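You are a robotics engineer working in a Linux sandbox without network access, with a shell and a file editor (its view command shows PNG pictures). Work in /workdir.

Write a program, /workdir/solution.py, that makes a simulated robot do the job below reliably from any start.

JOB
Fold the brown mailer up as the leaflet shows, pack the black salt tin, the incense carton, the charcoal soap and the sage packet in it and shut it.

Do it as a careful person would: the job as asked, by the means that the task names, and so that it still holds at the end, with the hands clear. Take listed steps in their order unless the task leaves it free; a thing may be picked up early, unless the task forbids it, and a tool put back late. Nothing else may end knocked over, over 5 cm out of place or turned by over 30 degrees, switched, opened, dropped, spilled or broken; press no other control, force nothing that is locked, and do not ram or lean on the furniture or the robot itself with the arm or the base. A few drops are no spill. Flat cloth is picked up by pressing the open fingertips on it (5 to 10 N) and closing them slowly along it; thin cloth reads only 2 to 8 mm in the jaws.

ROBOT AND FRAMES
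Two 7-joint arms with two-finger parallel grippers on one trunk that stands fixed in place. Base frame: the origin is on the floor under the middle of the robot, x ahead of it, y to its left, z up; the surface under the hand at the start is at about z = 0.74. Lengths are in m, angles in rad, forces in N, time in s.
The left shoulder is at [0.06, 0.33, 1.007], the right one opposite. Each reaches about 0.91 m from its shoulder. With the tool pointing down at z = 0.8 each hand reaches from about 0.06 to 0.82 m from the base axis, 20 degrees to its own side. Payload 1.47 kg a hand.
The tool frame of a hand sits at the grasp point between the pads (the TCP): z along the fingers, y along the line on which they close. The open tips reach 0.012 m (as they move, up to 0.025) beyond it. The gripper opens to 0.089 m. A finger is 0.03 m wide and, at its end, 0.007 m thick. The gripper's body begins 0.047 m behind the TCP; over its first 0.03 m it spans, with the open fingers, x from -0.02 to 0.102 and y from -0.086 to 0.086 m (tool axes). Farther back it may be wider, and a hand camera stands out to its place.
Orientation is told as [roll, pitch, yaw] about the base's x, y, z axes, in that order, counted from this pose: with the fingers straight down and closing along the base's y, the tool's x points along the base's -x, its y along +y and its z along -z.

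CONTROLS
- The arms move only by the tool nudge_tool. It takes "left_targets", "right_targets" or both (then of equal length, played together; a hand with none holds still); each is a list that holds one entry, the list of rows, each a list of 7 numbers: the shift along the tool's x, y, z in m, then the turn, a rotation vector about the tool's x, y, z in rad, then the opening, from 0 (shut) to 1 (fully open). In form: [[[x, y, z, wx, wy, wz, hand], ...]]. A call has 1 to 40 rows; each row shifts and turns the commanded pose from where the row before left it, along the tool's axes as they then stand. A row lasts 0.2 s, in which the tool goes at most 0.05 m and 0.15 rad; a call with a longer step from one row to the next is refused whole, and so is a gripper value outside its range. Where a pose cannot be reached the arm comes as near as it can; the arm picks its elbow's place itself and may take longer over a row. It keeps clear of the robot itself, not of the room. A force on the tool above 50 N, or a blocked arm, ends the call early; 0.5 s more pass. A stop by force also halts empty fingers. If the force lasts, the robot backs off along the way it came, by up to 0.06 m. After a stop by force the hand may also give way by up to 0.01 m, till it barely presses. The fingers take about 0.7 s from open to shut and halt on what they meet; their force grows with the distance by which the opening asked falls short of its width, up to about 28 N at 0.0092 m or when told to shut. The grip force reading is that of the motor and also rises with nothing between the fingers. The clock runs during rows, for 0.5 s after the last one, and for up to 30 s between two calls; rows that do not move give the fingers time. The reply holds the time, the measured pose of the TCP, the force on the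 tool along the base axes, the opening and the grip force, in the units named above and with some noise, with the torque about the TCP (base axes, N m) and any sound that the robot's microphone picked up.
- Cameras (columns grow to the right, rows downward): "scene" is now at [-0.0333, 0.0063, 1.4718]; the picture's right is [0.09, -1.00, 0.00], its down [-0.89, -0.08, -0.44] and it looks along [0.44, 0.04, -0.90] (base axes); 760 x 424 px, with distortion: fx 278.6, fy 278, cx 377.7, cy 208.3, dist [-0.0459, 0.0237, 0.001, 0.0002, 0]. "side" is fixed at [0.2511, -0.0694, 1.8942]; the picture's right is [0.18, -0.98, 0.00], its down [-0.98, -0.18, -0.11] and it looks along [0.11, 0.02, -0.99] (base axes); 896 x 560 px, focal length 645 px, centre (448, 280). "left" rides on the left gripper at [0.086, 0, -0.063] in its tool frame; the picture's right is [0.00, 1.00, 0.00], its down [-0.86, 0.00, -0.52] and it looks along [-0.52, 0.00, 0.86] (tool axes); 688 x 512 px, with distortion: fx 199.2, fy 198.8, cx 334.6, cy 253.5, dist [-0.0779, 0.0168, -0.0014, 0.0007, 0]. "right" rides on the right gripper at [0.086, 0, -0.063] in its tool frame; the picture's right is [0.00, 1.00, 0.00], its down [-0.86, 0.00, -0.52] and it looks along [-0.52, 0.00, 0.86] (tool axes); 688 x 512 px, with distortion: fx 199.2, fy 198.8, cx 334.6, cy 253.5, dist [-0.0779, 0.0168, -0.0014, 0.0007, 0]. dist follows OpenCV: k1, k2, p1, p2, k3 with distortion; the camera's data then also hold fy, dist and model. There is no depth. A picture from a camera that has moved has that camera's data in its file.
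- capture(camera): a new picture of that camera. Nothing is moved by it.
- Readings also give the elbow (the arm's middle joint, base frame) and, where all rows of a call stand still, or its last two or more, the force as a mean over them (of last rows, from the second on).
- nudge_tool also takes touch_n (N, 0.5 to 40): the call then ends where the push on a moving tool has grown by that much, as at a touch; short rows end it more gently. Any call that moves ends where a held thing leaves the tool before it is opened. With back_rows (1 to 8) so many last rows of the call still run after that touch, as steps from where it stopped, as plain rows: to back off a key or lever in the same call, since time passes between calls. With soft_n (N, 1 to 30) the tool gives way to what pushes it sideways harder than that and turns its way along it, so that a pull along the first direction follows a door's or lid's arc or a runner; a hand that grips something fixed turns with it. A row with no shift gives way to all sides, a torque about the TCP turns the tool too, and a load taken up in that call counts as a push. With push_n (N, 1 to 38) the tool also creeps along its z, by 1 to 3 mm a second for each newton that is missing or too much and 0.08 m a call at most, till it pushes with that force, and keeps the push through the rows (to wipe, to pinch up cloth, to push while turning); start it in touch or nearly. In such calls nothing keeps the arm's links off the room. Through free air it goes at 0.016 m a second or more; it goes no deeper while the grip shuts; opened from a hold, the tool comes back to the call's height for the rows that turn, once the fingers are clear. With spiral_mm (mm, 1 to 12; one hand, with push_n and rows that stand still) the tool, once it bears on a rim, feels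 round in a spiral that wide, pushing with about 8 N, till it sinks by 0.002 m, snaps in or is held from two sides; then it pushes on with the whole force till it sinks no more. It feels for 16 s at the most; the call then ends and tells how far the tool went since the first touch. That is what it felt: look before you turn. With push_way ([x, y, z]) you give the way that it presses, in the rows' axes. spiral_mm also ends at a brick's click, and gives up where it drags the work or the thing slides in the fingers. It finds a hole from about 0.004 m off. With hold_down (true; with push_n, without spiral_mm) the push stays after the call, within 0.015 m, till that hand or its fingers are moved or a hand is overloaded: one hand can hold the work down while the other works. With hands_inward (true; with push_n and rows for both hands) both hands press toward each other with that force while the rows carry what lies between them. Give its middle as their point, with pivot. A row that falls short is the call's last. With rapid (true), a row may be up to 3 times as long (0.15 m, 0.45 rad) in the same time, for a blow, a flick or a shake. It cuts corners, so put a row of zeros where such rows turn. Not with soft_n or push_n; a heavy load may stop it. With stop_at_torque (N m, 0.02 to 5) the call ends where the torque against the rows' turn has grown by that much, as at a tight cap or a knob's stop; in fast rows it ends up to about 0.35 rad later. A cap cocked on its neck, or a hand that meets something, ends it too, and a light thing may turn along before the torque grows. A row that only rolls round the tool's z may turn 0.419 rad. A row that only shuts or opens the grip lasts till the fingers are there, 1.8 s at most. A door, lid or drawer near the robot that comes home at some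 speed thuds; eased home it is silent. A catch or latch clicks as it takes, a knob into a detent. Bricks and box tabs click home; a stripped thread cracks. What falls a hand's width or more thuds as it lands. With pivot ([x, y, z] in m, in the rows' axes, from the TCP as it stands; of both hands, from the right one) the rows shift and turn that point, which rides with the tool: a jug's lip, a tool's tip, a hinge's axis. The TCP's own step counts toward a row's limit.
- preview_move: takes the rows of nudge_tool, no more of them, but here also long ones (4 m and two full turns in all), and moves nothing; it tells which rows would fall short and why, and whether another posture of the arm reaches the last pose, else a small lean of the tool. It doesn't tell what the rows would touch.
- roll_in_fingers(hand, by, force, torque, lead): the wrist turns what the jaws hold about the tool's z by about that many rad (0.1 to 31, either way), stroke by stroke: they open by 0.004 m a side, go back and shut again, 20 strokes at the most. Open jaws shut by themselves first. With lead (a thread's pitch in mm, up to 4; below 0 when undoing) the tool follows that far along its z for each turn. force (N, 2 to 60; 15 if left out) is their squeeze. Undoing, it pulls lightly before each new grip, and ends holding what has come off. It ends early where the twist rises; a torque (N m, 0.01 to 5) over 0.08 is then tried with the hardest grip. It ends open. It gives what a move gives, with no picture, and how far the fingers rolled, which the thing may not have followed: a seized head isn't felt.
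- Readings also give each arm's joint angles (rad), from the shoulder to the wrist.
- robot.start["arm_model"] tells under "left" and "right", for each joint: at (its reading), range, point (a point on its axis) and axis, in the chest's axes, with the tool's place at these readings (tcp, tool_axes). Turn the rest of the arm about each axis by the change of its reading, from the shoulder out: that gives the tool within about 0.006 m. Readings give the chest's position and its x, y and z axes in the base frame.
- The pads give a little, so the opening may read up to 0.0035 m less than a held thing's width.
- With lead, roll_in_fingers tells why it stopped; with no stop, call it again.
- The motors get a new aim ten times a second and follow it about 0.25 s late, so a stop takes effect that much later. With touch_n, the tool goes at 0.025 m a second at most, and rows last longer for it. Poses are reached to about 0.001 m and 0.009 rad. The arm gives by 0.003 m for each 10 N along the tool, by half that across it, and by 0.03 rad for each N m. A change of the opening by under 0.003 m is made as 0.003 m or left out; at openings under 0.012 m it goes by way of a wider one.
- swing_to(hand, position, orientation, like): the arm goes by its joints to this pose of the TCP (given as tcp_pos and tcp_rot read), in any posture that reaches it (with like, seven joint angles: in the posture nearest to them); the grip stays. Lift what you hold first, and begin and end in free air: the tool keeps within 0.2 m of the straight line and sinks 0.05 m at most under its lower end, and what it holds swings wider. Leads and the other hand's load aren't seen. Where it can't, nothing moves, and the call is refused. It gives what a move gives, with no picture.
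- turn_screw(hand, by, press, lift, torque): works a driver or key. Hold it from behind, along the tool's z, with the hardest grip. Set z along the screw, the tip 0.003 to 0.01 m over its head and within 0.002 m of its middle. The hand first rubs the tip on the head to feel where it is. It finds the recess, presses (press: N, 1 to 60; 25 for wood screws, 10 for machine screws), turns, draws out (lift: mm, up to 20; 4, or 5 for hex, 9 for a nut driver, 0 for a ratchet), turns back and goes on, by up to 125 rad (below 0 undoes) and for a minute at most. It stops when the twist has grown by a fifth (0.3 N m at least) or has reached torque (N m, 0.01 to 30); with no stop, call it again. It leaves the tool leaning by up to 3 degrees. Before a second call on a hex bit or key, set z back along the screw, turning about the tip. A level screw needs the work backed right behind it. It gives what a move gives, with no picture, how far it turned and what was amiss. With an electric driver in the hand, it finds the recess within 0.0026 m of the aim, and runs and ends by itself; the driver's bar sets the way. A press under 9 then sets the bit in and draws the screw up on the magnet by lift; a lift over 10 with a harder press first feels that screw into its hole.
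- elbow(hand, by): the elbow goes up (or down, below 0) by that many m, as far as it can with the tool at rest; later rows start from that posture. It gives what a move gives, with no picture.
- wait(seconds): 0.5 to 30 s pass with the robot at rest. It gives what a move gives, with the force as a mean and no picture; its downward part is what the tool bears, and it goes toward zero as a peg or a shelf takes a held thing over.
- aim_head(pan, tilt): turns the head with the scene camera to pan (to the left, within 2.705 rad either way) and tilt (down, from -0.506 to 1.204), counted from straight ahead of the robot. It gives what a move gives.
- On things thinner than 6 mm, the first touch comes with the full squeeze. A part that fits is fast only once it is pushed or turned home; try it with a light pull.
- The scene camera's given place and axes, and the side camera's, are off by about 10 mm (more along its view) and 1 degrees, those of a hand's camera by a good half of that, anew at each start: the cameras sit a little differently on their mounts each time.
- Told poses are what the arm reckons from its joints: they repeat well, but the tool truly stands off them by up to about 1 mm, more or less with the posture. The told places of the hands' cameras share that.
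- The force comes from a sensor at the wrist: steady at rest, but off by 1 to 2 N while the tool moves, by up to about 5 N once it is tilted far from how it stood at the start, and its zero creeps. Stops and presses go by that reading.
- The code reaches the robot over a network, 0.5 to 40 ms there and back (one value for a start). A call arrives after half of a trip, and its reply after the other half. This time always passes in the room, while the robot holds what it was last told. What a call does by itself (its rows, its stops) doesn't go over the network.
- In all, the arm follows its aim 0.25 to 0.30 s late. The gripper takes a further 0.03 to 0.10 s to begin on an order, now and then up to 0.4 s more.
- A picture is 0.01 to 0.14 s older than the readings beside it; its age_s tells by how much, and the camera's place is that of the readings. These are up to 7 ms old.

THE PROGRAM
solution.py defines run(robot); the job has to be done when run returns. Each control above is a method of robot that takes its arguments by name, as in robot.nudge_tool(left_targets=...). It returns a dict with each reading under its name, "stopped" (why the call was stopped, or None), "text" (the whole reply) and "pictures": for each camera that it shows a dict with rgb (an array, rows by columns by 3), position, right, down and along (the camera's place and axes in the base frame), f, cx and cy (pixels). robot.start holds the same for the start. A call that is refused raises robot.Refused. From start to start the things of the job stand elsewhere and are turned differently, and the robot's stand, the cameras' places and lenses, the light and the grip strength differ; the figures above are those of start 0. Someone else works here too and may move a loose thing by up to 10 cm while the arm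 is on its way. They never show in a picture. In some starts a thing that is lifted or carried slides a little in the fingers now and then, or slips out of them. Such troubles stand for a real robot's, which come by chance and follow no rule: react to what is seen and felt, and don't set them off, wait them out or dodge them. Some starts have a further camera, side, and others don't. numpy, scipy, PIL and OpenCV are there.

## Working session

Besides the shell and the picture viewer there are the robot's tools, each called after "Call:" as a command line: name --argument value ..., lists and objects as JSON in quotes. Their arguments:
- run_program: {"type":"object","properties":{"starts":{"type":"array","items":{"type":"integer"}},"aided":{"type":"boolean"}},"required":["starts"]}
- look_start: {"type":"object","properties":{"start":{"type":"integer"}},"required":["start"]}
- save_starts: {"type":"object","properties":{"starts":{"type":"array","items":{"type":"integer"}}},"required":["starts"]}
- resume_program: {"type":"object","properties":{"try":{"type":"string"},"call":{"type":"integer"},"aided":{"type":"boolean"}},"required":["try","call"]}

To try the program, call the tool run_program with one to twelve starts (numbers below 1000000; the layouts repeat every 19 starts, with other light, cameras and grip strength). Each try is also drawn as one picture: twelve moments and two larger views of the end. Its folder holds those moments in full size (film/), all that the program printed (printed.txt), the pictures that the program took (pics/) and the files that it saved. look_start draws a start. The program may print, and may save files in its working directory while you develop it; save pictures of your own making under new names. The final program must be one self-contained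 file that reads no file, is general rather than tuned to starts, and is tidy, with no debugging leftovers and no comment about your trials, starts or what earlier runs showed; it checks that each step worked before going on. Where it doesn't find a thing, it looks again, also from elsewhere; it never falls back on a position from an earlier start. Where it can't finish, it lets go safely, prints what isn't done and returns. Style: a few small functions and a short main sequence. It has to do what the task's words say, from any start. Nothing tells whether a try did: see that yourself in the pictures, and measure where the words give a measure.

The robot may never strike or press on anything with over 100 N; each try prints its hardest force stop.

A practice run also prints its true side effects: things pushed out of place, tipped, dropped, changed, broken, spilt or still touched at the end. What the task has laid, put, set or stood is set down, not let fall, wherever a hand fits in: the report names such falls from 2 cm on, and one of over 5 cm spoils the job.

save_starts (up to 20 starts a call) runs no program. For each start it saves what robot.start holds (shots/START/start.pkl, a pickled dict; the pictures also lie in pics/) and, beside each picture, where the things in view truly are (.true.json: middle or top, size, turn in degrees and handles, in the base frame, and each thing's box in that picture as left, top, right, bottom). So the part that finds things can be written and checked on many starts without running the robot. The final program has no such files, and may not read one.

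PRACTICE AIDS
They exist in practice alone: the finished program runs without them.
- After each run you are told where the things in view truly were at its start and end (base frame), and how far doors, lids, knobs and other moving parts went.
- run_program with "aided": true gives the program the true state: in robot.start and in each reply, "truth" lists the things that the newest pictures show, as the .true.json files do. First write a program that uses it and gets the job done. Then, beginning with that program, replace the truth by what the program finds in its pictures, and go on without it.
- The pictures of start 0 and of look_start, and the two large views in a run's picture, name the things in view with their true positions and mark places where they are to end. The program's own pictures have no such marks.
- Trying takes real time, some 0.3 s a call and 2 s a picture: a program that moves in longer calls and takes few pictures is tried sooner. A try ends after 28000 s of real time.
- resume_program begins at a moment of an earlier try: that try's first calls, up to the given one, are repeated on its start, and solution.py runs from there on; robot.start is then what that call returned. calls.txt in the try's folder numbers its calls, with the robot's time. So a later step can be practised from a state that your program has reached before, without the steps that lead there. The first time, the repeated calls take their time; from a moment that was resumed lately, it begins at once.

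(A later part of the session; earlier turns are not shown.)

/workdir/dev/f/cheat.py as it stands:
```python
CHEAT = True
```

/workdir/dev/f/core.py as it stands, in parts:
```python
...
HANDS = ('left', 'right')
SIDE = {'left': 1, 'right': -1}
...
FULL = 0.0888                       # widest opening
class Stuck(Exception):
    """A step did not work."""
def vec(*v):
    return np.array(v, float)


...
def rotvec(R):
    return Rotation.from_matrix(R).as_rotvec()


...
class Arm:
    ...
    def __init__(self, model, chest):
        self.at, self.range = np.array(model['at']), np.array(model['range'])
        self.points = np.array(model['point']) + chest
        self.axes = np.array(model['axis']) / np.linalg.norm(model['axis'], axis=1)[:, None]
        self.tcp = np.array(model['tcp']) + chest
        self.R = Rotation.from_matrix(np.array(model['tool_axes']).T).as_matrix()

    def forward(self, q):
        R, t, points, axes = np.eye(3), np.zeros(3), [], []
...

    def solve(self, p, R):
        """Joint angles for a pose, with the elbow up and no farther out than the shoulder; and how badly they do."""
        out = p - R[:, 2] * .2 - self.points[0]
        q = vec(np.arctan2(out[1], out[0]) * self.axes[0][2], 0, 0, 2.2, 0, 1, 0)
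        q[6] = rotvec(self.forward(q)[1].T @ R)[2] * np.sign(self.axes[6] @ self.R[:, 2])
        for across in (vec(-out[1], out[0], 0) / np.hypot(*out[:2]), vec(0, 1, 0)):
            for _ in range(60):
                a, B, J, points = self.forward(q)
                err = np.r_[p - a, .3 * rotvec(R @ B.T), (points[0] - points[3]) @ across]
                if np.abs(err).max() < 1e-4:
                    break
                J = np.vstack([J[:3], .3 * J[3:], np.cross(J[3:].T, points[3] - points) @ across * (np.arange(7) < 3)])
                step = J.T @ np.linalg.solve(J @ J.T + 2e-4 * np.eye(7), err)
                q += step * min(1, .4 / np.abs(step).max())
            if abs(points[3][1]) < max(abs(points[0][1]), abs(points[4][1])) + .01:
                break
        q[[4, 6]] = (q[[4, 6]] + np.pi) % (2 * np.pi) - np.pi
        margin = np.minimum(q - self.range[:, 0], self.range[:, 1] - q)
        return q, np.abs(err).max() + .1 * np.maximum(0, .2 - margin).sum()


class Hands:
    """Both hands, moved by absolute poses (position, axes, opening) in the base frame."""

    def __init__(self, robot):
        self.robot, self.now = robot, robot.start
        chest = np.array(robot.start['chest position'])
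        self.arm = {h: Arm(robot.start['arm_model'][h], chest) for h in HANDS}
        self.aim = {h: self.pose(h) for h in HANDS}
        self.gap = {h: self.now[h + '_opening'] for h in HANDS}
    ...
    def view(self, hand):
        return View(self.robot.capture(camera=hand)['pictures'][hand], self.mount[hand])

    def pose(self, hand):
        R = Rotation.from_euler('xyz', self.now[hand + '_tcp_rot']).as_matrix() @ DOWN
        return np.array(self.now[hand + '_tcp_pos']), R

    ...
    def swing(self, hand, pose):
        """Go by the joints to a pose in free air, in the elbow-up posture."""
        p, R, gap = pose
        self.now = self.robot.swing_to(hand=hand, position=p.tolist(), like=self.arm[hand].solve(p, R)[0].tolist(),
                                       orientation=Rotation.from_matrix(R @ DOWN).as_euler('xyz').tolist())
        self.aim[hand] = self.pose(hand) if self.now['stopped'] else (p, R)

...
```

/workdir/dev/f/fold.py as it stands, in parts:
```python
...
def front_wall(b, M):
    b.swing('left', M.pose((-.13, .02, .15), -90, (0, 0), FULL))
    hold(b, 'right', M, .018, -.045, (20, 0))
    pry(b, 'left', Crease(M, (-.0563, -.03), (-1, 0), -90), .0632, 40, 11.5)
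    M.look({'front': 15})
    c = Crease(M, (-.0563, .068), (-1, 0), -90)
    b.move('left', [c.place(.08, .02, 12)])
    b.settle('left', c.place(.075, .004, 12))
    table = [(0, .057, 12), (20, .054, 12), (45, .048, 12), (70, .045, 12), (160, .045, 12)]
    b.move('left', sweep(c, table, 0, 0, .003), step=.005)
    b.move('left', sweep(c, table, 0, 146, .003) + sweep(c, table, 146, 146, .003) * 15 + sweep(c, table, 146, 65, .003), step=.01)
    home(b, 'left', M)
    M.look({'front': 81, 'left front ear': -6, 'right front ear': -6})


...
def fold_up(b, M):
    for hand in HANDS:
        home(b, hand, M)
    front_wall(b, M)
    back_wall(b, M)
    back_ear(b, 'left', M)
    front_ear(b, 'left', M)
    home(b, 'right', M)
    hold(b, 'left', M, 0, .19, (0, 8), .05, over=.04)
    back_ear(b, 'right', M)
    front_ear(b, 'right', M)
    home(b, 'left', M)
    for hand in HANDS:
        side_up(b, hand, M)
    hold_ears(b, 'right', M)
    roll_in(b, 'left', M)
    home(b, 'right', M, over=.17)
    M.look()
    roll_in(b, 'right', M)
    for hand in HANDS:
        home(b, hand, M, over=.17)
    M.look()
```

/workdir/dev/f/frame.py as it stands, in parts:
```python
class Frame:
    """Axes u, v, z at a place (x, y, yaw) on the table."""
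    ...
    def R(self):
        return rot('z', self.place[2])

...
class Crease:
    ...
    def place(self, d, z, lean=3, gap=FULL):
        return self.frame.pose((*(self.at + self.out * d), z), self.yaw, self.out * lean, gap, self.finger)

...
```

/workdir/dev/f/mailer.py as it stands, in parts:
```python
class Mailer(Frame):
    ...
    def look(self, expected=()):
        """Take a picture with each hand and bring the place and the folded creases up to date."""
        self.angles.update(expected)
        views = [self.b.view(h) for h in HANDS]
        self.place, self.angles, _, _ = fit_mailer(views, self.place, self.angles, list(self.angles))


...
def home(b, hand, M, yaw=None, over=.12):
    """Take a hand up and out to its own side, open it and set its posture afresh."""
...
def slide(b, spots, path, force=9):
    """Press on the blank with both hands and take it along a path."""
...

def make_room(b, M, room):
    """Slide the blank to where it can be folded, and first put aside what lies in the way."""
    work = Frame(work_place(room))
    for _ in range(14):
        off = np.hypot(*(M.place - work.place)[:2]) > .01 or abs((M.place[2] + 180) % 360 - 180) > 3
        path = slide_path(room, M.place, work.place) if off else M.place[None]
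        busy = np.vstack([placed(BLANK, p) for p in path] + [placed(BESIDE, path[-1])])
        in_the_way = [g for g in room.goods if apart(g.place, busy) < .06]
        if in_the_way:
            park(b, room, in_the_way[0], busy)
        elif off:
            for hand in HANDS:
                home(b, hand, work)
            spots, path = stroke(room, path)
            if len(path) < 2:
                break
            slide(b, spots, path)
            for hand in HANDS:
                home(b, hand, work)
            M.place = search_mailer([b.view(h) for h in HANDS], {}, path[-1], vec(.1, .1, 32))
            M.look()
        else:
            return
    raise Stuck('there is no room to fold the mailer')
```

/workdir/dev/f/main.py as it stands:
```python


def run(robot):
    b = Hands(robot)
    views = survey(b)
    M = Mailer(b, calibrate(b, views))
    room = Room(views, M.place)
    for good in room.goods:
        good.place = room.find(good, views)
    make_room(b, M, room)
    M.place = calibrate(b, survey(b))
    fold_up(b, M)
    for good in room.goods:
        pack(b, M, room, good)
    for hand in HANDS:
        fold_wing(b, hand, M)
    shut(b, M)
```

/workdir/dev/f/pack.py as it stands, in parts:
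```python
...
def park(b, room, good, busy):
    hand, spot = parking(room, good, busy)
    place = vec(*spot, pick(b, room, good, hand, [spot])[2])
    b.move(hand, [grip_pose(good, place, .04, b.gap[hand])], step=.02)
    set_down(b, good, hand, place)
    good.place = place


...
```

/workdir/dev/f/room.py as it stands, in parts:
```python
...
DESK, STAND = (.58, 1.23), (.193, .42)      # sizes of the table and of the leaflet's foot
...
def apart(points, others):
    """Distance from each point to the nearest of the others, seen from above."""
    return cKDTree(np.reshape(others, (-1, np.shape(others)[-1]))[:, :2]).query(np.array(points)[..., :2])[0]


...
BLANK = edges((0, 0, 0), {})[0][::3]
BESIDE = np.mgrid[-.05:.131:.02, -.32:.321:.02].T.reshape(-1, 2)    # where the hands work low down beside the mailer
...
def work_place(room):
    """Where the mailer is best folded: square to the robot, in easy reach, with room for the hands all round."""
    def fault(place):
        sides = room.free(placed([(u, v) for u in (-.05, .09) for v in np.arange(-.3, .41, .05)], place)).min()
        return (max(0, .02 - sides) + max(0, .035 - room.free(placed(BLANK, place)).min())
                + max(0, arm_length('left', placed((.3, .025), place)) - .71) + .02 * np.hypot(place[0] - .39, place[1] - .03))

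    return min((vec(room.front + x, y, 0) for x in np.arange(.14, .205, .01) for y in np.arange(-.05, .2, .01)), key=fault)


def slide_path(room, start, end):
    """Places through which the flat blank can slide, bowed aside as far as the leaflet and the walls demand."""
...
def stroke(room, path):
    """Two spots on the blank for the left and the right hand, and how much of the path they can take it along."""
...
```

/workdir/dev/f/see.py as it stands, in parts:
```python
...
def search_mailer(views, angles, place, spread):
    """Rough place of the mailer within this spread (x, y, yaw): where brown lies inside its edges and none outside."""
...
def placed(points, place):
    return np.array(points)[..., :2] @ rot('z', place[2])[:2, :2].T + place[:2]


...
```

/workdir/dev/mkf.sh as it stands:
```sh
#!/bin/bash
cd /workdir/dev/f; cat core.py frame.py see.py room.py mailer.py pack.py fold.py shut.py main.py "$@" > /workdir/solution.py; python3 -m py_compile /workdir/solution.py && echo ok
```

```bash
cd /workdir; python3 - <<'E'
import re
p='dev/f/core.py'; s=open(p).read()
s=s.replace("""        self.R = Rotation.from_matrix(np.array(model['tool_axes']).T).as_matrix()
""","""        self.R = Rotation.from_matrix(np.array(model['tool_axes']).T).as_matrix()
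        self.wide = .37     # how far out to its side the elbow may go
""")
s=s.replace("""with the elbow up and no farther out than the shoulder; and how badly they do.""","""with the elbow up and not too far out; and how badly they do.""")
s=s.replace("""        for across in (vec(-out[1], out[0], 0) / np.hypot(*out[:2]), vec(0, 1, 0)):
""","""        upright, out = vec(-out[1], out[0], 0) / np.hypot(*out[:2]), vec(0, np.sign(self.points[0][1]), 0)
        for across, offset in ((upright, upright @ self.points[0]), (out, self.wide)):
""")
s=s.replace("(points[0] - points[3]) @ across]","offset - points[3] @ across]")
s=s.replace("if abs(points[3][1]) < max(abs(points[0][1]), abs(points[4][1])) + .01:","if points[3] @ out < self.wide:")
open(p,'w').write(s)
p='dev/f/main.py'; s=open(p).read()
s=s.replace("""    for good in room.goods:
        good.place = room.find""","""    for hand in HANDS:
        b.arm[hand].wide = DESK[1] / 2 + SIDE[hand] * room.desk[1] - .125
    for good in room.goods:
        good.place = room.find""")
open(p,'w').write(s)
p='dev/f/fold.py'; s=open(p).read()
s=s.replace("b.swing('left', M.pose((-.13, .02, .15), -90, (0, 0), FULL))","b.swing('left', M.pose((-.11, 0, .09), -90, (0, 0), FULL))")
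open(p,'w').write(s)
E
cat > dev/dry.sh <<'E'
#!/bin/bash
cd /workdir; dev/py dev/fake.py 0 1 2 3 4 5 6 7 8 9 > tmp/a.txt 2>&1 & dev/py dev/fake.py 10 11 12 13 14 15 16 17 18 > tmp/b.txt 2>&1; wait; cat tmp/a.txt tmp/b.txt
E
chmod +x dev/dry.sh; dev/dry.sh
```

```text
0 t 724 n 448 room[survey:r]=5 j7[front_wall:l]=-70 j7[front_wall/pry_once:l]=77 ik[back_ear:l]=-4 ik[back_ear:r]=-8 j4[pack:l]=76
1 t 724 n 448 j7[front_ear:l]=50
2 t 739 n 460 
3 t 723 n 448 
4 t 723 n 448 
5 t 737 n 460 j4[front_ear:l]=98
6 t 706 n 436 j4[pack/pick:r]=77
7 t 723 n 448 j7[front_ear:l]=50
8 t 724 n 448 j7[front_wall:l]=75
9 t 725 n 448 
10 t 801 n 496 
11 t 740 n 460 j7[front_ear:l]=50
12 t 738 n 460 j7[front_ear:l]=51
13 t 722 n 448 j4[front_ear:l]=98
14 t 777 n 478 hands[park/pick:r]=0 hands[park:r]=1
15 t 754 n 472 
16 t 770 n 478 j7[front_ear:l]=50
17 t 722 n 448 
18 t 735 n 454 
```

```bash
cd /workdir; python3 - <<'E'
p='dev/f/room.py'; s=open(p).read()
s=s.replace("for y in np.arange(-.05, .2, .01)), key=fault)","for y in np.arange(.04, .2, .01)), key=fault)")
s=s.replace("place[1] - .03))","place[1] - .04))")
open(p,'w').write(s)
p='dev/f/mailer.py'; s=open(p).read()
a=s.index("def make_room")
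s=s[:a]+'''def make_room(b, M, room):
    """Slide the blank to where it can be folded, and first put aside what lies in the way."""
    work = Frame(work_place(room))
    for _ in range(14):
        for hand in HANDS:
            home(b, hand, work)
        M.place = search_mailer([b.view(h) for h in HANDS], {}, M.place, vec(.1, .1, 32))
        M.look()
        off = np.hypot(*(M.place - work.place)[:2]) > .01 or abs((M.place[2] + 180) % 360 - 180) > 3
        path = slide_path(room, M.place, work.place) if off else M.place[None]
        busy = np.vstack([placed(BLANK, p) for p in path] + [placed(BESIDE, path[-1])])
        in_the_way = [g for g in room.goods if apart(g.place, busy) < .06]
        if in_the_way:
            park(b, room, in_the_way[0], busy)
        elif off:
            spots, path = stroke(room, path)
            if len(path) < 2:
                break
            slide(b, spots, path)
            M.place = path[-1]
        else:
            return
    raise Stuck('there is no room to fold the mailer')
'''
open(p,'w').write(s)
E
dev/dry.sh; dev/mkf.sh hook.py cheat.py
```

```text
0 t 758 n 472 room[survey:r]=5 j7[front_wall:l]=65 j4[front_ear:l]=-17 j4[front_ear/home:l]=84 ik[back_ear:r]=-4 j1[back_ear:r]=-336 j4[pack:l]=35
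1 t 735 n 456 j7[front_ear:l]=50
2 t 756 n 472 
3 t 736 n 456 
4 t 735 n 456 
5 t 754 n 472 j4[front_ear:l]=98
6 t 711 n 440 j4[pack/pick:r]=77
7 t 734 n 456 j7[front_ear:l]=50
8 t 736 n 456 j7[front_wall:l]=91
9 t 736 n 456 
10 t 785 n 484 
11 t 757 n 472 j7[front_ear:l]=50
12 t 756 n 472 j7[front_ear:l]=51
13 t 733 n 456 j4[front_ear:l]=98
14 t 788 n 486 
15 t 776 n 488 
16 t 780 n 486 j7[front_ear:l]=50
17 t 733 n 456 
18 t 777 n 486 
ok
```

```bash
cd /workdir; python3 - <<'E'
p='dev/f/core.py'; s=open(p).read()
a=s.index("    def solve"); b=s.index("class Hands")
s=s[:a]+'''    def solve(self, p, R):
        """Joint angles for a pose, with the elbow up and not too far out; and how badly they do."""
        way, out = p - R[:, 2] * .2 - self.points[0], vec(0, np.sign(self.points[0][1]), 0)
        q = vec(np.arctan2(way[1], way[0]) * self.axes[0][2], 0, 0, 2.2, 0, 1, 0)
        q[6] = rotvec(self.forward(q)[1].T @ R)[2] * np.sign(self.axes[6] @ self.R[:, 2])
        for upright in (True, False):
            for _ in range(60):
                a, B, J, points = self.forward(q)
                err = np.r_[p - a, .3 * rotvec(R @ B.T), -q[2] if upright else self.wide - points[3] @ out]
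                if np.abs(err).max() < 1e-4:
                    break
                elbow = np.eye(7)[2] if upright else np.cross(J[3:].T, points[3] - points) @ out * (np.arange(7) < 3)
                J = np.vstack([J[:3], .3 * J[3:], elbow])
                step = J.T @ np.linalg.solve(J @ J.T + 2e-4 * np.eye(7), err)
                q += step * min(1, .4 / np.abs(step).max())
            if points[3] @ out < self.wide:
                break
        q[[4, 6]] = (q[[4, 6]] + np.pi) % (2 * np.pi) - np.pi
        margin = np.minimum(q - self.range[:, 0], self.range[:, 1] - q)
        return q, np.abs(err).max() + .1 * np.maximum(0, .2 - margin).sum()


'''+s[b:]
open(p,'w').write(s)
p='dev/f/room.py'; s=open(p).read()
s=s.replace(".02 * np.hypot(place[0] - .39, place[1] - .04))",".02 * np.hypot(2 * (place[0] - .4), place[1] - .04))")
open(p,'w').write(s)
E
dev/dry.sh; dev/mkf.sh hook.py cheat.py
```

```text
0 t 739 n 456 room[survey:r]=5 j4[front_wall:l]=93 j4[front_ear:l]=16 room[back_ear:r]=9
1 t 735 n 456 j7[front_ear:l]=50
2 t 757 n 472 
3 t 735 n 456 
4 t 735 n 456 
5 t 754 n 472 
6 t 711 n 440 j4[pack/pick:r]=77
7 t 734 n 456 j7[front_ear:l]=50
8 t 736 n 456 j7[front_wall:l]=91
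9 t 736 n 456 
10 t 786 n 484 
11 t 757 n 472 j7[front_ear:l]=50
12 t 756 n 472 j7[front_ear:l]=51
13 t 733 n 456 
14 t 787 n 486 
15 t 776 n 488 
16 t 780 n 486 j7[front_ear:l]=50
17 t 733 n 456 
18 t 777 n 486 
ok
```

Call:
run_program --starts '[9,10,1,0]' --aided true

```text
start 9: the program crashed; ended at 629 s after 420 calls; force stops 0; side effects: order box right inner is still touched; order box left roll is still touched; picture: runs/050_start9/film.png
truly, at the start (base frame, m): brown mailer middle [0.398, 0.009, 0.741], turned -92.0 degrees; black salt tin middle [0.326, 0.359, 0.749], turned -58.0 degrees; brown mailer inside top [0.402, 0.009, 0.743], turned -92.0 degrees; incense carton middle [0.258, 0.19, 0.749], turned 6.0 degrees; charcoal soap middle [0.264, -0.26, 0.749], turned 136.0 degrees; sage packet middle [0.381, -0.389, 0.749], turned 146.0 degrees; leaflet middle [0.625, -0.392, 0.873], turned -91.0 degrees; brown mailer left outer wall middle [0.402, 0.134, 0.741], turned to -0.0 degrees (shut 90.0, open 0.0); brown mailer left back ear middle [0.489, 0.121, 0.741], turned to 0.0 degrees (shut 90.0, open 0.0); brown mailer left wall top middle [0.404, 0.169, 0.741], turned to 0.0 degrees (shut 90.0, open 0.0); brown mailer left inner wall middle [0.405, 0.203, 0.741], turned to 0.0 degrees (shut 90.0, open 0.0); brown mailer right lid wing middle [0.569, -0.103, 0.741], turned to 0.0 degrees (shut 90.0, open 0.0); brown mailer right back ear middle [0.48, -0.109, 0.741], turned to 0.0 degrees (shut 90.0, open 0.0); brown mailer left front ear middle [0.315, 0.127, 0.741], turned to -0.0 degrees (shut 90.0, open 0.0); brown mailer back wall middle [0.486, 0.006, 0.741], turned to -0.0 degrees (shut 90.0, open 0.0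); brown mailer left lid wing middle [0.576, 0.108, 0.741], turned to 0.0 degrees (shut 90.0, open 0.0)
truly, at the end (base frame, m): brown mailer middle [0.395, 0.033, 0.741], turned -91.0 degrees; black salt tin middle [0.494, 0.443, 0.75], turned -58.0 degrees; brown mailer inside top [0.399, 0.033, 0.743], turned -91.0 degrees; incense carton middle [0.386, 0.45, 0.749], turned 4.0 degrees; charcoal soap middle [0.264, -0.26, 0.749], turned 136.0 degrees; sage packet middle [0.381, -0.389, 0.749], turned 146.0 degrees; brown mailer left wall top middle [0.397, 0.123, 0.804], turned to 92.2 degrees (shut 90.0, open 0.0); brown mailer right inner wall middle [0.393, -0.086, 0.794], turned to 94.5 degrees (shut 90.0, open 0.0); brown mailer left inner wall middle [0.397, 0.12, 0.773], turned to 88.2 degrees (shut 90.0, open 0.0); brown mailer left outer wall middle [0.397, 0.126, 0.773], turned to 89.8 degrees (shut 90.0, open 0.0); brown mailer left front ear middle [0.366, 0.124, 0.771], turned to 89.5 degrees (shut 90.0, open 0.0); brown mailer right front ear middle [0.362, -0.058, 0.771], turned to 85.8 degrees (shut 90.0, open 0.0); brown mailer right back ear middle [0.425, -0.059, 0.772], turned to 87.1 degrees (shut 90.0, open 0.0); brown mailer left lid wing middle [0.454, 0.137, 0.86], turned to -0.9 degrees (shut 90.0, open 0.0); brown mailer right lid wing middle [0.45, -0.073, 0.86], turned to -0.8 degrees (shut 90.0, open 0.0); brown mailer right wall top middle [0.392, -0.114, 0.78], turned to 31.4 degrees (shut 90.0, open 0.0)
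truly, parts that move: brown mailer left outer wall turns from 90 (shut) to 0 (open) degrees: -0 at the start, -0 to 91.1 on the way, 89.8 at the end; brown mailer left back ear turns from 90 (shut) to 0 (open) degrees: 0 at the start, -1.2 to 133.6 on the way, 89.5 at the end; brown mailer left wall top turns from 90 (shut) to 0 (open) degrees: 0 at the start, -0.1 to 98 on the way, 92.2 at the end; brown mailer left inner wall turns from 90 (shut) to 0 (open) degrees: 0 at the start, 0 to 101 on the way, 88.2 at the end; brown mailer right lid wing turns from 90 (shut) to 0 (open) degrees: 0 at the start, -0.8 to 0.2 on the way, -0.8 at the end; brown mailer right back ear turns from 90 (shut) to 0 (open) degrees: 0 at the start, -2.3 to 135.3 on the way, 87.1 at the end; brown mailer left front ear turns from 90 (shut) to 0 (open) degrees: -0 at the start, -10.3 to 129.4 on the way, 89.5 at the end; brown mailer back wall turns from 90 (shut) to 0 (open) degrees: -0 at the start, -0 to 89.9 on the way, 89.3 at the end
Traceback (most recent call last):
  File "solution.py", line 1012, in run
    fold_up(b, M)
    ~~~~~~~^^^^^^
  File "solution.py", line 909, in fold_up
    roll_in(b, 'right', M)
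    ~~~~~~~^^^^^^^^^^^^^^^
  File "solution.py", line 887, in roll_in
    raise Stuck(f'the {hand} wall did not lock')
<run_path>.Stuck: the right wall did not lock

start 10: the program crashed; ended at 105 s after 80 calls; force stops 1, the hardest at 50 N; side effects: order box is still touched; order box front is still touched; picture: runs/050_start10/film.png
truly, at the start (base frame, m): brown mailer middle [0.411, -0.191, 0.741], turned 27.0 degrees; black salt tin middle [0.405, 0.337, 0.749], turned -137.0 degrees; brown mailer inside top [0.409, -0.188, 0.743], turned 27.0 degrees; incense carton middle [0.371, 0.241, 0.749], turned 161.0 degrees; charcoal soap middle [0.537, -0.342, 0.749], turned 8.0 degrees; sage packet middle [0.397, -0.411, 0.749], turned -97.0 degrees; brown mailer right lid wing middle [0.425, 0.012, 0.741], turned to 0.0 degrees (shut 90.0, open 0.0); brown mailer tuck flap middle [0.293, 0.038, 0.741], turned to -0.0 degrees (shut 90.0, open 0.0); brown mailer lid middle [0.331, -0.036, 0.741], turned to -0.0 degrees (shut 90.0, open 0.0); brown mailer front wall middle [0.451, -0.269, 0.741], turned to 0.0 degrees (shut 90.0, open 0.0); brown mailer left front ear middle [0.348, -0.321, 0.741], turned to -0.0 degrees (shut 90.0, open 0.0); brown mailer left outer wall middle [0.299, -0.248, 0.741], turned to -0.0 degrees (shut 90.0, open 0.0); brown mailer right back ear middle [0.473, -0.062, 0.741], turned to 0.0 degrees (shut 90.0, open 0.0); brown mailer left wall top middle [0.268, -0.264, 0.741], turned to -0.0 degrees (shut 90.0, open 0.0); brown mailer back wall middle [0.37, -0.113, 0.741], turned to -0.0 degrees (shut 90.0, open 0.0); brown mailer left back ear middle [0.269, -0.166, 0.741], turned to 0.0 degrees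 (shut 90.0, open 0.0)
truly, at the end (base frame, m): brown mailer middle [0.417, -0.122, 0.742], turned 2.0 degrees; black salt tin middle [0.694, 0.373, 0.75], turned -137.0 degrees; brown mailer inside top [0.417, -0.118, 0.743], turned 2.0 degrees; incense carton middle [0.61, 0.299, 0.749], turned 162.0 degrees; charcoal soap middle [0.537, -0.342, 0.749], turned 8.0 degrees; sage packet middle [0.397, -0.411, 0.749], turned -97.0 degrees; brown mailer front wall middle [0.42, -0.209, 0.742], turned to 0.0 degrees (shut 90.0, open 0.0); brown mailer tuck flap middle [0.41, 0.136, 0.741], turned to 0.0 degrees (shut 90.0, open 0.0); brown mailer right front ear middle [0.534, -0.205, 0.742], turned to 0.0 degrees (shut 90.0, open 0.0); brown mailer right lid wing middle [0.517, 0.056, 0.742], turned to 0.0 degrees (shut 90.0, open 0.0); brown mailer right outer wall middle [0.542, -0.118, 0.742], turned to 0.0 degrees (shut 90.0, open 0.0); brown mailer back wall middle [0.415, -0.033, 0.742], turned to -0.0 degrees (shut 90.0, open 0.0); brown mailer lid middle [0.412, 0.053, 0.741], turned to 0.0 degrees (shut 90.0, open 0.0); brown mailer right wall top middle [0.577, -0.117, 0.742], turned to 0.0 degrees (shut 90.0, open 0.0); brown mailer left front ear middle [0.305, -0.211, 0.742], turned to 0.0 degrees (shut 90.0, open 0.0); brown mailer left outer wall middle [0.292, -0.125, 0.742], turned to 0.0 degrees (shut 90.0, open 0.0)
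truly, parts that move: brown mailer right lid wing turns from 90 (shut) to 0 (open) degrees: 0 at the start, 0 to 0 on the way, 0 at the end; brown mailer tuck flap turns from 90 (shut) to 0 (open) degrees: -0 at the start, -0 to -0 on the way, 0 at the end; brown mailer lid turns from 90 (shut) to 0 (open) degrees: -0 at the start, -0 to -0 on the way, 0 at the end; brown mailer front wall turns from 90 (shut) to 0 (open) degrees: 0 at the start, 0 to 0 on the way, 0 at the end; brown mailer left front ear turns from 90 (shut) to 0 (open) degrees: -0 at the start, -0 to -0 on the way, 0 at the end; brown mailer left outer wall turns from 90 (shut) to 0 (open) degrees: -0 at the start, -0 to -0 on the way, 0 at the end; brown mailer right back ear turns from 90 (shut) to 0 (open) degrees: 0 at the start, 0 to 0 on the way, 0 at the end; brown mailer left wall top turns from 90 (shut) to 0 (open) degrees: -0 at the start, -0 to -0 on the way, -0 at the end
Traceback (most recent call last):
  File "solution.py", line 1010, in run
    make_room(b, M, room)
    ~~~~~~~~~^^^^^^^^^^^^
  File "solution.py", line 616, in make_room
    slide(b, spots, path)
    ~~~~~^^^^^^^^^^^^^^^^
  File "solution.py", line 1097, in _w
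    r = f(*a, **k); b = STATE['b']
  File "solution.py", line 594, in slide
    b.go(**poses(path, z), step=.01)
    ~~~~^^^^^^^^^^^^^^^^^^^^^^^^^^^^
  File "solution.py", line 1057, in _loud_go
    if r and 'limit' in self.now['stopped']: raise RuntimeError(self.now['stopped'])
                                             ^^^^^^^^^^^^^^^^^^^^^^^^^^^^^^^^^^^^^^^
RuntimeError: stopped in row 33 (left hand): the force on the tool passed its limit at 50 N (the readings are from after the stop); the commanded pose is now the measured one

start 1: the program crashed; ended at 608 s after 412 calls; force stops 0; side effects: order box right front ear is still touched; order box right back ear is still touched; order box left inner is still touched; order box right dust is still touched; picture: runs/050_start1/film.png
truly, at the start (base frame, m): brown mailer middle [0.419, -0.018, 0.741], turned -98.0 degrees; black salt tin middle [0.571, 0.159, 0.749], turned 100.0 degrees; brown mailer inside top [0.423, -0.019, 0.743], turned -98.0 degrees; incense carton middle [0.728, 0.147, 0.749], turned 42.0 degrees; charcoal soap middle [0.416, -0.448, 0.749], turned 25.0 degrees; sage packet middle [0.523, -0.347, 0.749], turned 99.0 degrees; brown mailer left lid wing middle [0.606, 0.063, 0.741], turned to 0.0 degrees (shut 90.0, open 0.0); brown mailer right inner wall middle [0.393, -0.21, 0.741], turned to 0.0 degrees (shut 90.0, open 0.0); brown mailer left back ear middle [0.52, 0.084, 0.741], turned to 0.0 degrees (shut 90.0, open 0.0); brown mailer right wall top middle [0.397, -0.177, 0.741], turned to 0.0 degrees (shut 90.0, open 0.0); brown mailer left inner wall middle [0.445, 0.174, 0.741], turned to 0.0 degrees (shut 90.0, open 0.0); brown mailer left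 wall top middle [0.44, 0.14, 0.741], turned to 0.0 degrees (shut 90.0, open 0.0); leaflet middle [0.716, -0.421, 0.873], turned -91.0 degrees; brown mailer right back ear middle [0.489, -0.144, 0.741], turned to 0.0 degrees (shut 90.0, open 0.0); brown mailer left outer wall middle [0.435, 0.106, 0.741], turned to -0.0 degrees (shut 90.0, open 0.0); brown mailer right outer wall middle [0.402, -0.142, 0.741], turned to -0.0 degrees (shut 90.0, open 0.0)
truly, at the end (base frame, m): brown mailer middle [0.435, 0.103, 0.741], turned -91.0 degrees; black salt tin middle [0.605, 0.272, 0.75], turned 109.0 degrees; brown mailer inside top [0.439, 0.103, 0.743], turned -91.0 degrees; incense carton middle [0.68, 0.319, 0.749], turned 42.0 degrees; charcoal soap middle [0.416, -0.448, 0.749], turned 25.0 degrees; sage packet middle [0.523, -0.347, 0.749], turned 99.0 degrees; brown mailer left inner wall middle [0.437, 0.221, 0.794], turned to 95.6 degrees (shut 90.0, open 0.0); brown mailer right back ear middle [0.464, 0.011, 0.771], turned to 86.0 degrees (shut 90.0, open 0.0); brown mailer right front ear middle [0.403, 0.013, 0.771], turned to 87.3 degrees (shut 90.0, open 0.0); brown mailer right outer wall middle [0.432, -0.016, 0.759], turned to 34.6 degrees (shut 90.0, open 0.0); brown mailer left front ear middle [0.406, 0.195, 0.771], turned to 87.4 degrees (shut 90.0, open 0.0); brown mailer right wall top middle [0.432, -0.045, 0.78], turned to 6.5 degrees (shut 90.0, open 0.0); brown mailer left back ear middle [0.468, 0.193, 0.771], turned to 87.8 degrees (shut 90.0, open 0.0); brown mailer left lid wing middle [0.494, 0.207, 0.86], turned to -1.1 degrees (shut 90.0, open 0.0); brown mailer left wall top middle [0.438, 0.249, 0.781], turned to 29.9 degrees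 (shut 90.0, open 0.0); brown mailer left outer wall middle [0.437, 0.222, 0.76], turned to 35.3 degrees (shut 90.0, open 0.0)
truly, parts that move: brown mailer left lid wing turns from 90 (shut) to 0 (open) degrees: 0 at the start, -1.1 to 0.1 on the way, -1.1 at the end; brown mailer right inner wall turns from 90 (shut) to 0 (open) degrees: 0 at the start, 0 to 39.7 on the way, 18.1 at the end; brown mailer left back ear turns from 90 (shut) to 0 (open) degrees: 0 at the start, -1.2 to 133.5 on the way, 87.8 at the end; brown mailer right wall top turns from 90 (shut) to 0 (open) degrees: 0 at the start, -0.3 to 17.8 on the way, 6.5 at the end; brown mailer left inner wall turns from 90 (shut) to 0 (open) degrees: 0 at the start, 0 to 132.4 on the way, 95.6 at the end; brown mailer left wall top turns from 90 (shut) to 0 (open) degrees: 0 at the start, -0.2 to 53.2 on the way, 29.9 at the end; brown mailer right back ear turns from 90 (shut) to 0 (open) degrees: 0 at the start, -2.1 to 133.8 on the way, 86 at the end; brown mailer left outer wall turns from 90 (shut) to 0 (open) degrees: -0 at the start, -0 to 91.3 on the way, 35.3 at the end
Traceback (most recent call last):
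  File "solution.py", line 1012, in run
    fold_up(b, M)
    ~~~~~~~^^^^^^
  File "solution.py", line 906, in fold_up
    roll_in(b, 'left', M)
    ~~~~~~~^^^^^^^^^^^^^^
  File "solution.py", line 887, in roll_in
    raise Stuck(f'the {hand} wall did not lock')
<run_path>.Stuck: the left wall did not lock

start 0: the program crashed; ended at 596 s after 407 calls; force stops 1, the hardest at 52 N; side effects: order box left side is still touched; order box right front ear is still touched; order box left inner is still touched; picture: runs/050_start0/film.png
truly, at the start (base frame, m): brown mailer middle [0.389, -0.002, 0.741], turned -90.0 degrees; black salt tin middle [0.355, 0.302, 0.749], turned -117.0 degrees; brown mailer inside top [0.393, -0.002, 0.743], turned -90.0 degrees; incense carton middle [0.323, 0.426, 0.749], turned -26.0 degrees; charcoal soap middle [0.357, -0.302, 0.749], turned -95.0 degrees; sage packet middle [0.313, -0.397, 0.749], turned 138.0 degrees; leaflet middle [0.595, -0.393, 0.873], turned -77.0 degrees; brown mailer right lid wing middle [0.563, -0.107, 0.741], turned to 0.0 degrees (shut 90.0, open 0.0); brown mailer right back ear middle [0.475, -0.117, 0.741], turned to 0.0 degrees (shut 90.0, open 0.0); brown mailer right inner wall middle [0.389, -0.196, 0.741], turned to 0.0 degrees (shut 90.0, open 0.0); brown mailer right wall top middle [0.389, -0.162, 0.741], turned to 0.0 degrees (shut 90.0, open 0.0); brown mailer left inner wall middle [0.389, 0.192, 0.741], turned to 0.0 degrees (shut 90.0, open 0.0); brown mailer left wall top middle [0.389, 0.158, 0.741], turned to 0.0 degrees (shut 90.0, open 0.0); brown mailer left outer wall middle [0.389, 0.123, 0.741], turned to -0.0 degrees (shut 90.0, open 0.0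); brown mailer right outer wall middle [0.389, -0.127, 0.741], turned to -0.0 degrees (shut 90.0, open 0.0); brown mailer left back ear middle [0.475, 0.113, 0.741], turned to 0.0 degrees (shut 90.0, open 0.0)
truly, at the end (base frame, m): brown mailer middle [0.375, 0.109, 0.741], turned -92.0 degrees; black salt tin middle [0.63, 0.319, 0.75], turned -116.0 degrees; brown mailer inside top [0.379, 0.109, 0.743], turned -92.0 degrees; incense carton middle [0.591, 0.43, 0.749], turned -26.0 degrees; charcoal soap middle [0.357, -0.302, 0.749], turned -95.0 degrees; sage packet middle [0.313, -0.397, 0.749], turned 138.0 degrees; brown mailer left wall top middle [0.378, 0.204, 0.808], turned to 4.6 degrees (shut 90.0, open 0.0); brown mailer left inner wall middle [0.377, 0.173, 0.813], turned to 83.1 degrees (shut 90.0, open 0.0); brown mailer left outer wall middle [0.378, 0.203, 0.773], turned to 88.4 degrees (shut 90.0, open 0.0); brown mailer left front ear middle [0.348, 0.2, 0.771], turned to 89.5 degrees (shut 90.0, open 0.0); brown mailer right front ear middle [0.342, 0.019, 0.771], turned to 88.1 degrees (shut 90.0, open 0.0); brown mailer right outer wall middle [0.372, -0.01, 0.76], turned to 36.0 degrees (shut 90.0, open 0.0); brown mailer right wall top middle [0.371, -0.038, 0.781], turned to 6.1 degrees (shut 90.0, open 0.0); brown mailer left back ear middle [0.437, 0.198, 0.781], turned to 88.2 degrees (shut 90.0, open 0.0); brown mailer right inner wall middle [0.37, -0.055, 0.81], turned to 18.8 degrees (shut 90.0, open 0.0); brown mailer right back ear middle [0.45, -0.008, 0.763], turned to -1.4 degrees (shut 90.0, open 0.0)
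truly, parts that move: brown mailer right lid wing turns from 90 (shut) to 0 (open) degrees: 0 at the start, 0 to 0.2 on the way, 0.2 at the end; brown mailer right back ear turns from 90 (shut) to 0 (open) degrees: 0 at the start, -1.5 to 0.1 on the way, -1.4 at the end; brown mailer right inner wall turns from 90 (shut) to 0 (open) degrees: 0 at the start, 0 to 40.4 on the way, 18.8 at the end; brown mailer right wall top turns from 90 (shut) to 0 (open) degrees: 0 at the start, -0.3 to 17 on the way, 6.1 at the end; brown mailer left inner wall turns from 90 (shut) to 0 (open) degrees: 0 at the start, 0 to 83.1 on the way, 83.1 at the end; brown mailer left wall top turns from 90 (shut) to 0 (open) degrees: 0 at the start, -0.2 to 18.5 on the way, 4.6 at the end; brown mailer left outer wall turns from 90 (shut) to 0 (open) degrees: -0 at the start, -0 to 91 on the way, 88.4 at the end; brown mailer right outer wall turns from 90 (shut) to 0 (open) degrees: -0 at the start, -0 to 92.7 on the way, 36 at the end
Traceback (most recent call last):
  File "solution.py", line 1012, in run
    fold_up(b, M)
    ~~~~~~~^^^^^^
  File "solution.py", line 906, in fold_up
    roll_in(b, 'left', M)
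    ~~~~~~~^^^^^^^^^^^^^^
  File "solution.py", line 878, in roll_in
    b.move(hand, [at(d, z, gap) for d, z, gap in (
    ~~~~~~^^^^^^^^^^^^^^^^^^^^^^^^^^^^^^^^^^^^^^^^
  File "solution.py", line 137, in move
    return self.go(**{hand: way}, **options)
           ~~~~~~~^^^^^^^^^^^^^^^^^^^^^^^^^^
  File "solution.py", line 1057, in _loud_go
    if r and 'limit' in self.now['stopped']: raise RuntimeError(self.now['stopped'])
                                             ^^^^^^^^^^^^^^^^^^^^^^^^^^^^^^^^^^^^^^^
RuntimeError: stopped in row 6 (left hand): the force on the tool passed its limit at 52 N (the readings are from after the stop); the commanded pose is now the measured one
```

```bash
cd /workdir; for s in 9 10; do echo == $s; cat runs/050_start$s/log.txt | cut -c1-220; done
```

```text
== 9
18 calibrate [ 0.397  0.009 -2.005] [-1.  -0.1 -0. ] [array([ 5.5,  2. ,  3.4, -0.1,  0. ,  0.3]), array([ 2.8, -7.2, -2.2,  0.2,  0. ,  0. ])]
18 find incense carton e [-1.   0.2 -2. ]
18 find charcoal soap e [0.5 0.2 0. ]
18 find sage packet e [ 0.6 -0.1  2. ]
18 find black salt tin e [-2.2 -1.   0. ]
work [0.395 0.04  0.   ] desk [ 0.485 -0.03   0.   ] stand [ 0.62  -0.388  0.   ]
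26 make_room e[-0.7  0.4 -0.1] 
30 find incense carton e [-0.7 -0.3 -2. ]
34 pick incense carton left [  0.257   0.19  184.   ] 0.0356 7.9
48 make_room e[-0.7  0.6 -0.1] 
52 find black salt tin e [-0.9 -4.   0. ]
56 pick black salt tin left [  0.325   0.355 100.   ] 0.048 17.7
70 make_room e[-0.6  0.7 -0.1] 
81 slide {'left': (0, 0.195), 'right': (0, -0.195)} [ 0.397  0.01  -2.066] [0.395 0.04  0.   ]
89 make_room e[-0.5  0.3  0.3] 
108 calibrate [ 0.398  0.037 -0.682] [-0.8 -0.3  0.3] [array([ 5.8,  2.1,  3.2, -0.1, -0. ,  0.3]), array([ 2.8, -7.3, -2.1,  0.2,  0. ,  0. ])]
123 fold_up/front_wall/hold e[-0.8  0.5  0.4] 
141 fold_up/front_wall e[ 0.1 -0.5  0. ] front=13/14
153 fold_up/front_wall e[-0.8 -0.3 -0.1] front=79/79
166 fold_up/back_wall/hold e[ 0.2 -0.5 -0.1] 
198 fold_up/back_wall/hold e[ 0.1 -0.1 -0.3] 
210 fold_up/back_wall e[-0.3 -0.8 -0. ] back=77/76 lid=4/4
221 fold_up/back_ear e[-0.3 -0.8 -0. ] back=72/72
232 fold_up/front_ear e[-0.1 -0.8 -0. ] front=75/75
  #234 fold_up/home/rise: stopped in row 2 (right hand): the held thing left the tool; the commanded pose is now the measured one
247 fold_up/hold e[-0.5  0.8 -0.2] lbe=81/85 lfe=83/83
258 fold_up/back_ear e[-0.6  0.9 -0.2] lbe=81/89
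269 fold_up/front_ear e[-0.6  0.8 -0.3] lbe=81/87
  #271 fold_up/home/rise: stopped in row 2 (left hand): the held thing left the tool; the commanded pose is now the measured one
287 fold_up/side_up/hold e[ 0.2 -0.7  0.1] lid=3/9 rbe=82/85
321 fold_up/side_up e[-0.4  0.9 -0.1] lbe=81/93 ll=16/28 lr=10/2 lw=47/46
335 fold_up/side_up/hold e[-0.8  1.4 -0.1] lfe=83/26 ll=15/20 rbe=82/82
366 fold_up/side_up e[-0.4 -2.6  0.1] lfe=83/62 ll=15/25 lr=10/5 rl=17/35 rr=9/-1 rw=47/47
    cheat
382 fold_up/hold_ears e[-0.9  0.2 -0.2] back=90/90 front=91/92 lid=-1/-0 rbe=84/74 rfe=85/65 rw=32/13 tuck=11/10
  #390 fold_up/roll_in: stopped in row 18 (left hand): the held thing left the tool; the commanded pose is now the measured one
  #395 roll_in/hold_down/touch: heard: click, click
404 fold_up e[-0.2  3.7 -0.4] lfe=90/76 lr=92/104 lw=90/96
    cheat
== 10
18 calibrate [  0.41   -0.191 116.89 ] [-1.3  0.1 -0.1] [array([ 3.7, -0.1, 12.1, -0.1, -0.4, -0.1]), array([ 2.7,  1.7, -5.7, -0.1, -0.2, -0.2])]
18 find incense carton e [ 1.  -0.8 -1. ]
18 find charcoal soap e [-0.7  1.5 -2. ]
18 find sage packet e [0.7 1.2 1. ]
18 find black salt tin e [0.9 0.6 0. ]
work [0.4  0.04 0.  ] desk [ 0.54  -0.115  0.   ] stand [ 0.7   -0.458  0.   ]
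26 make_room e[-0.9 -0.2 -0.1] 
30 find incense carton e [-0.1 -0.3  1. ]
34 pick incense carton left [  0.371   0.241 162.   ] 0.0356 6.5
48 make_room e[-1.  -0.4 -0.1] 
52 find black salt tin e [-2.5 -2.7  0. ]
56 pick black salt tin left [ 0.402  0.334 40.   ] 0.0476 27.5
70 make_room e[-1.  -0.3 -0.1] 
  #80 make_room/slide: stopped in row 33 (left hand): the force on the tool passed its limit at 50 N (the readings are from after the stop); the commanded pose is now the me
```

```bash
cd /workdir; for s in 1 0; do echo == $s; cat runs/050_start$s/log.txt | cut -c1-200; done; ls runs/050_start0
```

```text
== 1
18 calibrate [ 0.419 -0.018 -7.623] [-0.3  0.2  0.4] [array([-3.1,  0.9, -2.7, -0.6,  0.8,  0.2]), array([-0. , -5.4,  5.1,  0.1,  0.1, -0.1])]
18 find incense carton e [-0.7  0.7  0. ]
18 find charcoal soap e [0.6 2.5 1. ]
18 find sage packet e [0.4 0.8 1. ]
18 find black salt tin e [-0.8 -0.2  0. ]
work [0.44 0.11 0.  ] desk [ 0.59 -0.08  0.  ] stand [ 0.72  -0.418  2.   ]
26 make_room e[ 0.  -0.1  0.3] 
30 find incense carton e [-0.9  0.9  0. ]
34 pick incense carton left [ 0.727  0.148 42.   ] 0.0356 5.8
48 make_room e[-0.  -0.1  0.3] 
52 find black salt tin e [-1.3 -0.4  0. ]
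56 pick black salt tin left [ 0.57   0.159 40.   ] 0.0484 3.9
  #57 make_room/park: stopped in row 10 (left hand): the held thing left the tool; the commanded pose is now the measured one
70 make_room e[-0.1 -0.   0.3] 
81 slide {'left': (0, 0.195), 'right': (0, -0.195)} [ 0.419 -0.018 -7.691] [0.44 0.11 0.  ]
89 make_room e[ 0.7 -0.  -0.5] 
100 slide {'left': (0, 0.195), 'right': (0, -0.195)} [ 0.443  0.1   -2.456] [0.44 0.11 0.  ]
108 make_room e[ 0.4 -0.4  0.3] 
127 calibrate [ 0.442  0.108 -0.614] [ 0.1 -0.1  0.4] [array([-3.1,  0.4, -3. , -0.6,  0.8,  0.2]), array([ 0.2, -5.9,  5.5,  0. ,  0.1, -0.2])]
142 fold_up/front_wall/hold e[0.4 1.2 0.4] 
160 fold_up/front_wall e[-1.  -0.3  0.4] front=13/14
172 fold_up/front_wall e[-0.2 -0.3  0.1] front=78/78
185 fold_up/back_wall/hold e[ 0.4 -0.9 -0.2] 
216 fold_up/back_wall/hold e[ 0.6  0.6 -0.4] rfe=-1/5
228 fold_up/back_wall e[-0.2  0.5  0.1] back=77/74 lid=6/10
239 fold_up/back_ear e[-0.2  0.4  0. ] back=72/75
250 fold_up/front_ear e[-0.   0.5  0. ] front=75/74
  #252 fold_up/home/rise: stopped in row 2 (right hand): the held thing left the tool; the commanded pose is now the measured one
265 fold_up/hold e[-0.1 -1.6 -0.3] lbe=81/87 lfe=82/68
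276 fold_up/back_ear e[-0.1 -1.4 -0.3] lbe=81/88 lfe=82/72
287 fold_up/front_ear e[ 0.2 -1.5 -0.2] lbe=81/89 lfe=82/70
  #289 fold_up/home/rise: stopped in row 2 (left hand): the held thing left the tool; the commanded pose is now the measured one
305 fold_up/side_up/hold e[ 0.1 -1.3  0.1] lid=4/-1 rbe=80/97 rfe=83/99
335 fold_up/side_up e[-0.3  1.  -0. ] lbe=81/100 lfe=82/93 ll=18/31 lr=9/2 lw=47/46
349 fold_up/side_up/hold e[-0.7  0.4  0.2] lbe=81/92 lfe=82/32 lr=9/-15 rbe=80/82
380 fold_up/side_up e[-0.1 -3.5  0.3] lfe=82/72 ll=18/27 rfe=83/108 rl=18/36 rr=7/-0 rw=48/47
    cheat
396 fold_up/hold_ears e[ 2.  13.   0.5] back=90/92 front=91/91 lid=-1/-2 rbe=84/107 rfe=86/80 rw=34/50 tuck=11/16
    cheat
== 0
18 calibrate [ 0.388 -0.002  0.126] [-0.7 -0.1  0.1] [array([ 3.9,  6.6, -1.7, -0.5,  0.3, -0.3]), array([-0.3, -2.9,  4.5, -0. ,  0.2, -0.5])]
18 find incense carton e [-1.   0.6  0. ]
18 find charcoal soap e [ 0.7 -0.3  1. ]
18 find sage packet e [ 1.1 -1.7 -2. ]
18 find black salt tin e [-0.9 -3.2  0. ]
work [0.38 0.12 0.  ] desk [ 0.49 -0.03  0.  ] stand [ 0.6   -0.388 12.   ]
26 make_room e[-0.6 -0.3  0.1] 
30 find incense carton e [-1.4 -0.3  0. ]
34 pick incense carton left [  0.322   0.426 154.   ] 0.0356 6.5
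48 make_room e[-0.5 -0.2  0.1] 
52 find black salt tin e [-0.   0.5  0. ]
56 pick black salt tin left [ 0.355  0.302 40.   ] 0.048 17.8
70 make_room e[-0.6 -0.2  0.1] 
81 slide {'left': (0, 0.195), 'right': (0, -0.195)} [ 0.388 -0.002  0.086] [0.38 0.12 0.  ]
89 make_room e[-0.4 -0.3 -0. ] 
100 slide {'left': (0, 0.195), 'right': (0, -0.195)} [ 0.387  0.111 -1.007] [0.38 0.12 0.  ]
108 make_room e[-0.3  0.3 -0.4] 
127 calibrate [ 0.383  0.119 -0.385] [-0.6  0.1 -0.4] [array([ 3.7,  6.8, -1.6, -0.5,  0.3, -0.3]), array([ 0.4, -2.3,  4.5,  0. ,  0.1, -0.4])]
142 fold_up/front_wall/hold e[ 0.3  0.5 -0.4] 
159 fold_up/front_wall e[ 0.  -0.5  0.4] front=15/16
171 fold_up/front_wall e[-0.2 -0.4  0.1] front=79/78
184 fold_up/back_wall/hold e[ 0.3 -1.5  0. ] 
216 fold_up/back_wall/hold e[-0.2  0.3 -0.1] 
228 fold_up/back_wall e[-0.8 -0.7 -0.1] back=59/59
239 fold_up/back_ear e[-0.8 -0.6 -0.1] back=44/42 lid=27/56
250 fold_up/front_ear e[ 0.2 -0.7  0.1] front=75/74
  #252 fold_up/home/rise: stopped in row 2 (right hand): the held thing left the tool; the commanded pose is now the measured one
265 fold_up/hold e[ 0.3 -2.  -0.3] lbe=62/67 lfe=84/69
276 fold_up/back_ear e[ 0.2 -2.  -0.4] lfe=84/66
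287 fold_up/front_ear e[ 0.3 -2.  -0.4] lfe=84/64
  #289 fold_up/home/rise: stopped in row 2 (left hand): the held thing left the tool; the commanded pose is now the measured one
305 fold_up/side_up/hold e[ 0.9 -0.6  0.1] rbe=-2/79 rfe=82/78
339 fold_up/side_up e[-0.4  0.4  0. ] ll=18/19 lr=8/5 lw=46/46
353 fold_up/side_up/hold e[-0.1  0.  -0.1] lbe=76/81 lfe=84/20 ll=18/29 lr=8/1
384 fold_up/side_up e[-0.9 -0.1 -0.2] lr=8/4 rfe=82/75 rl=19/-3 rr=6/-23 rw=48/56
400 fold_up/hold_ears e[0.5 7.4 0. ] back=45/101 front=91/89 ll=18/34 lid=26/7 rfe=86/82 rr=6/-1 rw=26/25
    cheat
  #407 fold_up/roll_in: stopped in row 6 (left hand): the force on the tool passed its limit at 52 N (the readings are from after the stop); the commanded pose is now the mea
calls.pk
calls.txt
film
film.png
log.txt
pics
printed.txt
shots.pk
solution.py
```

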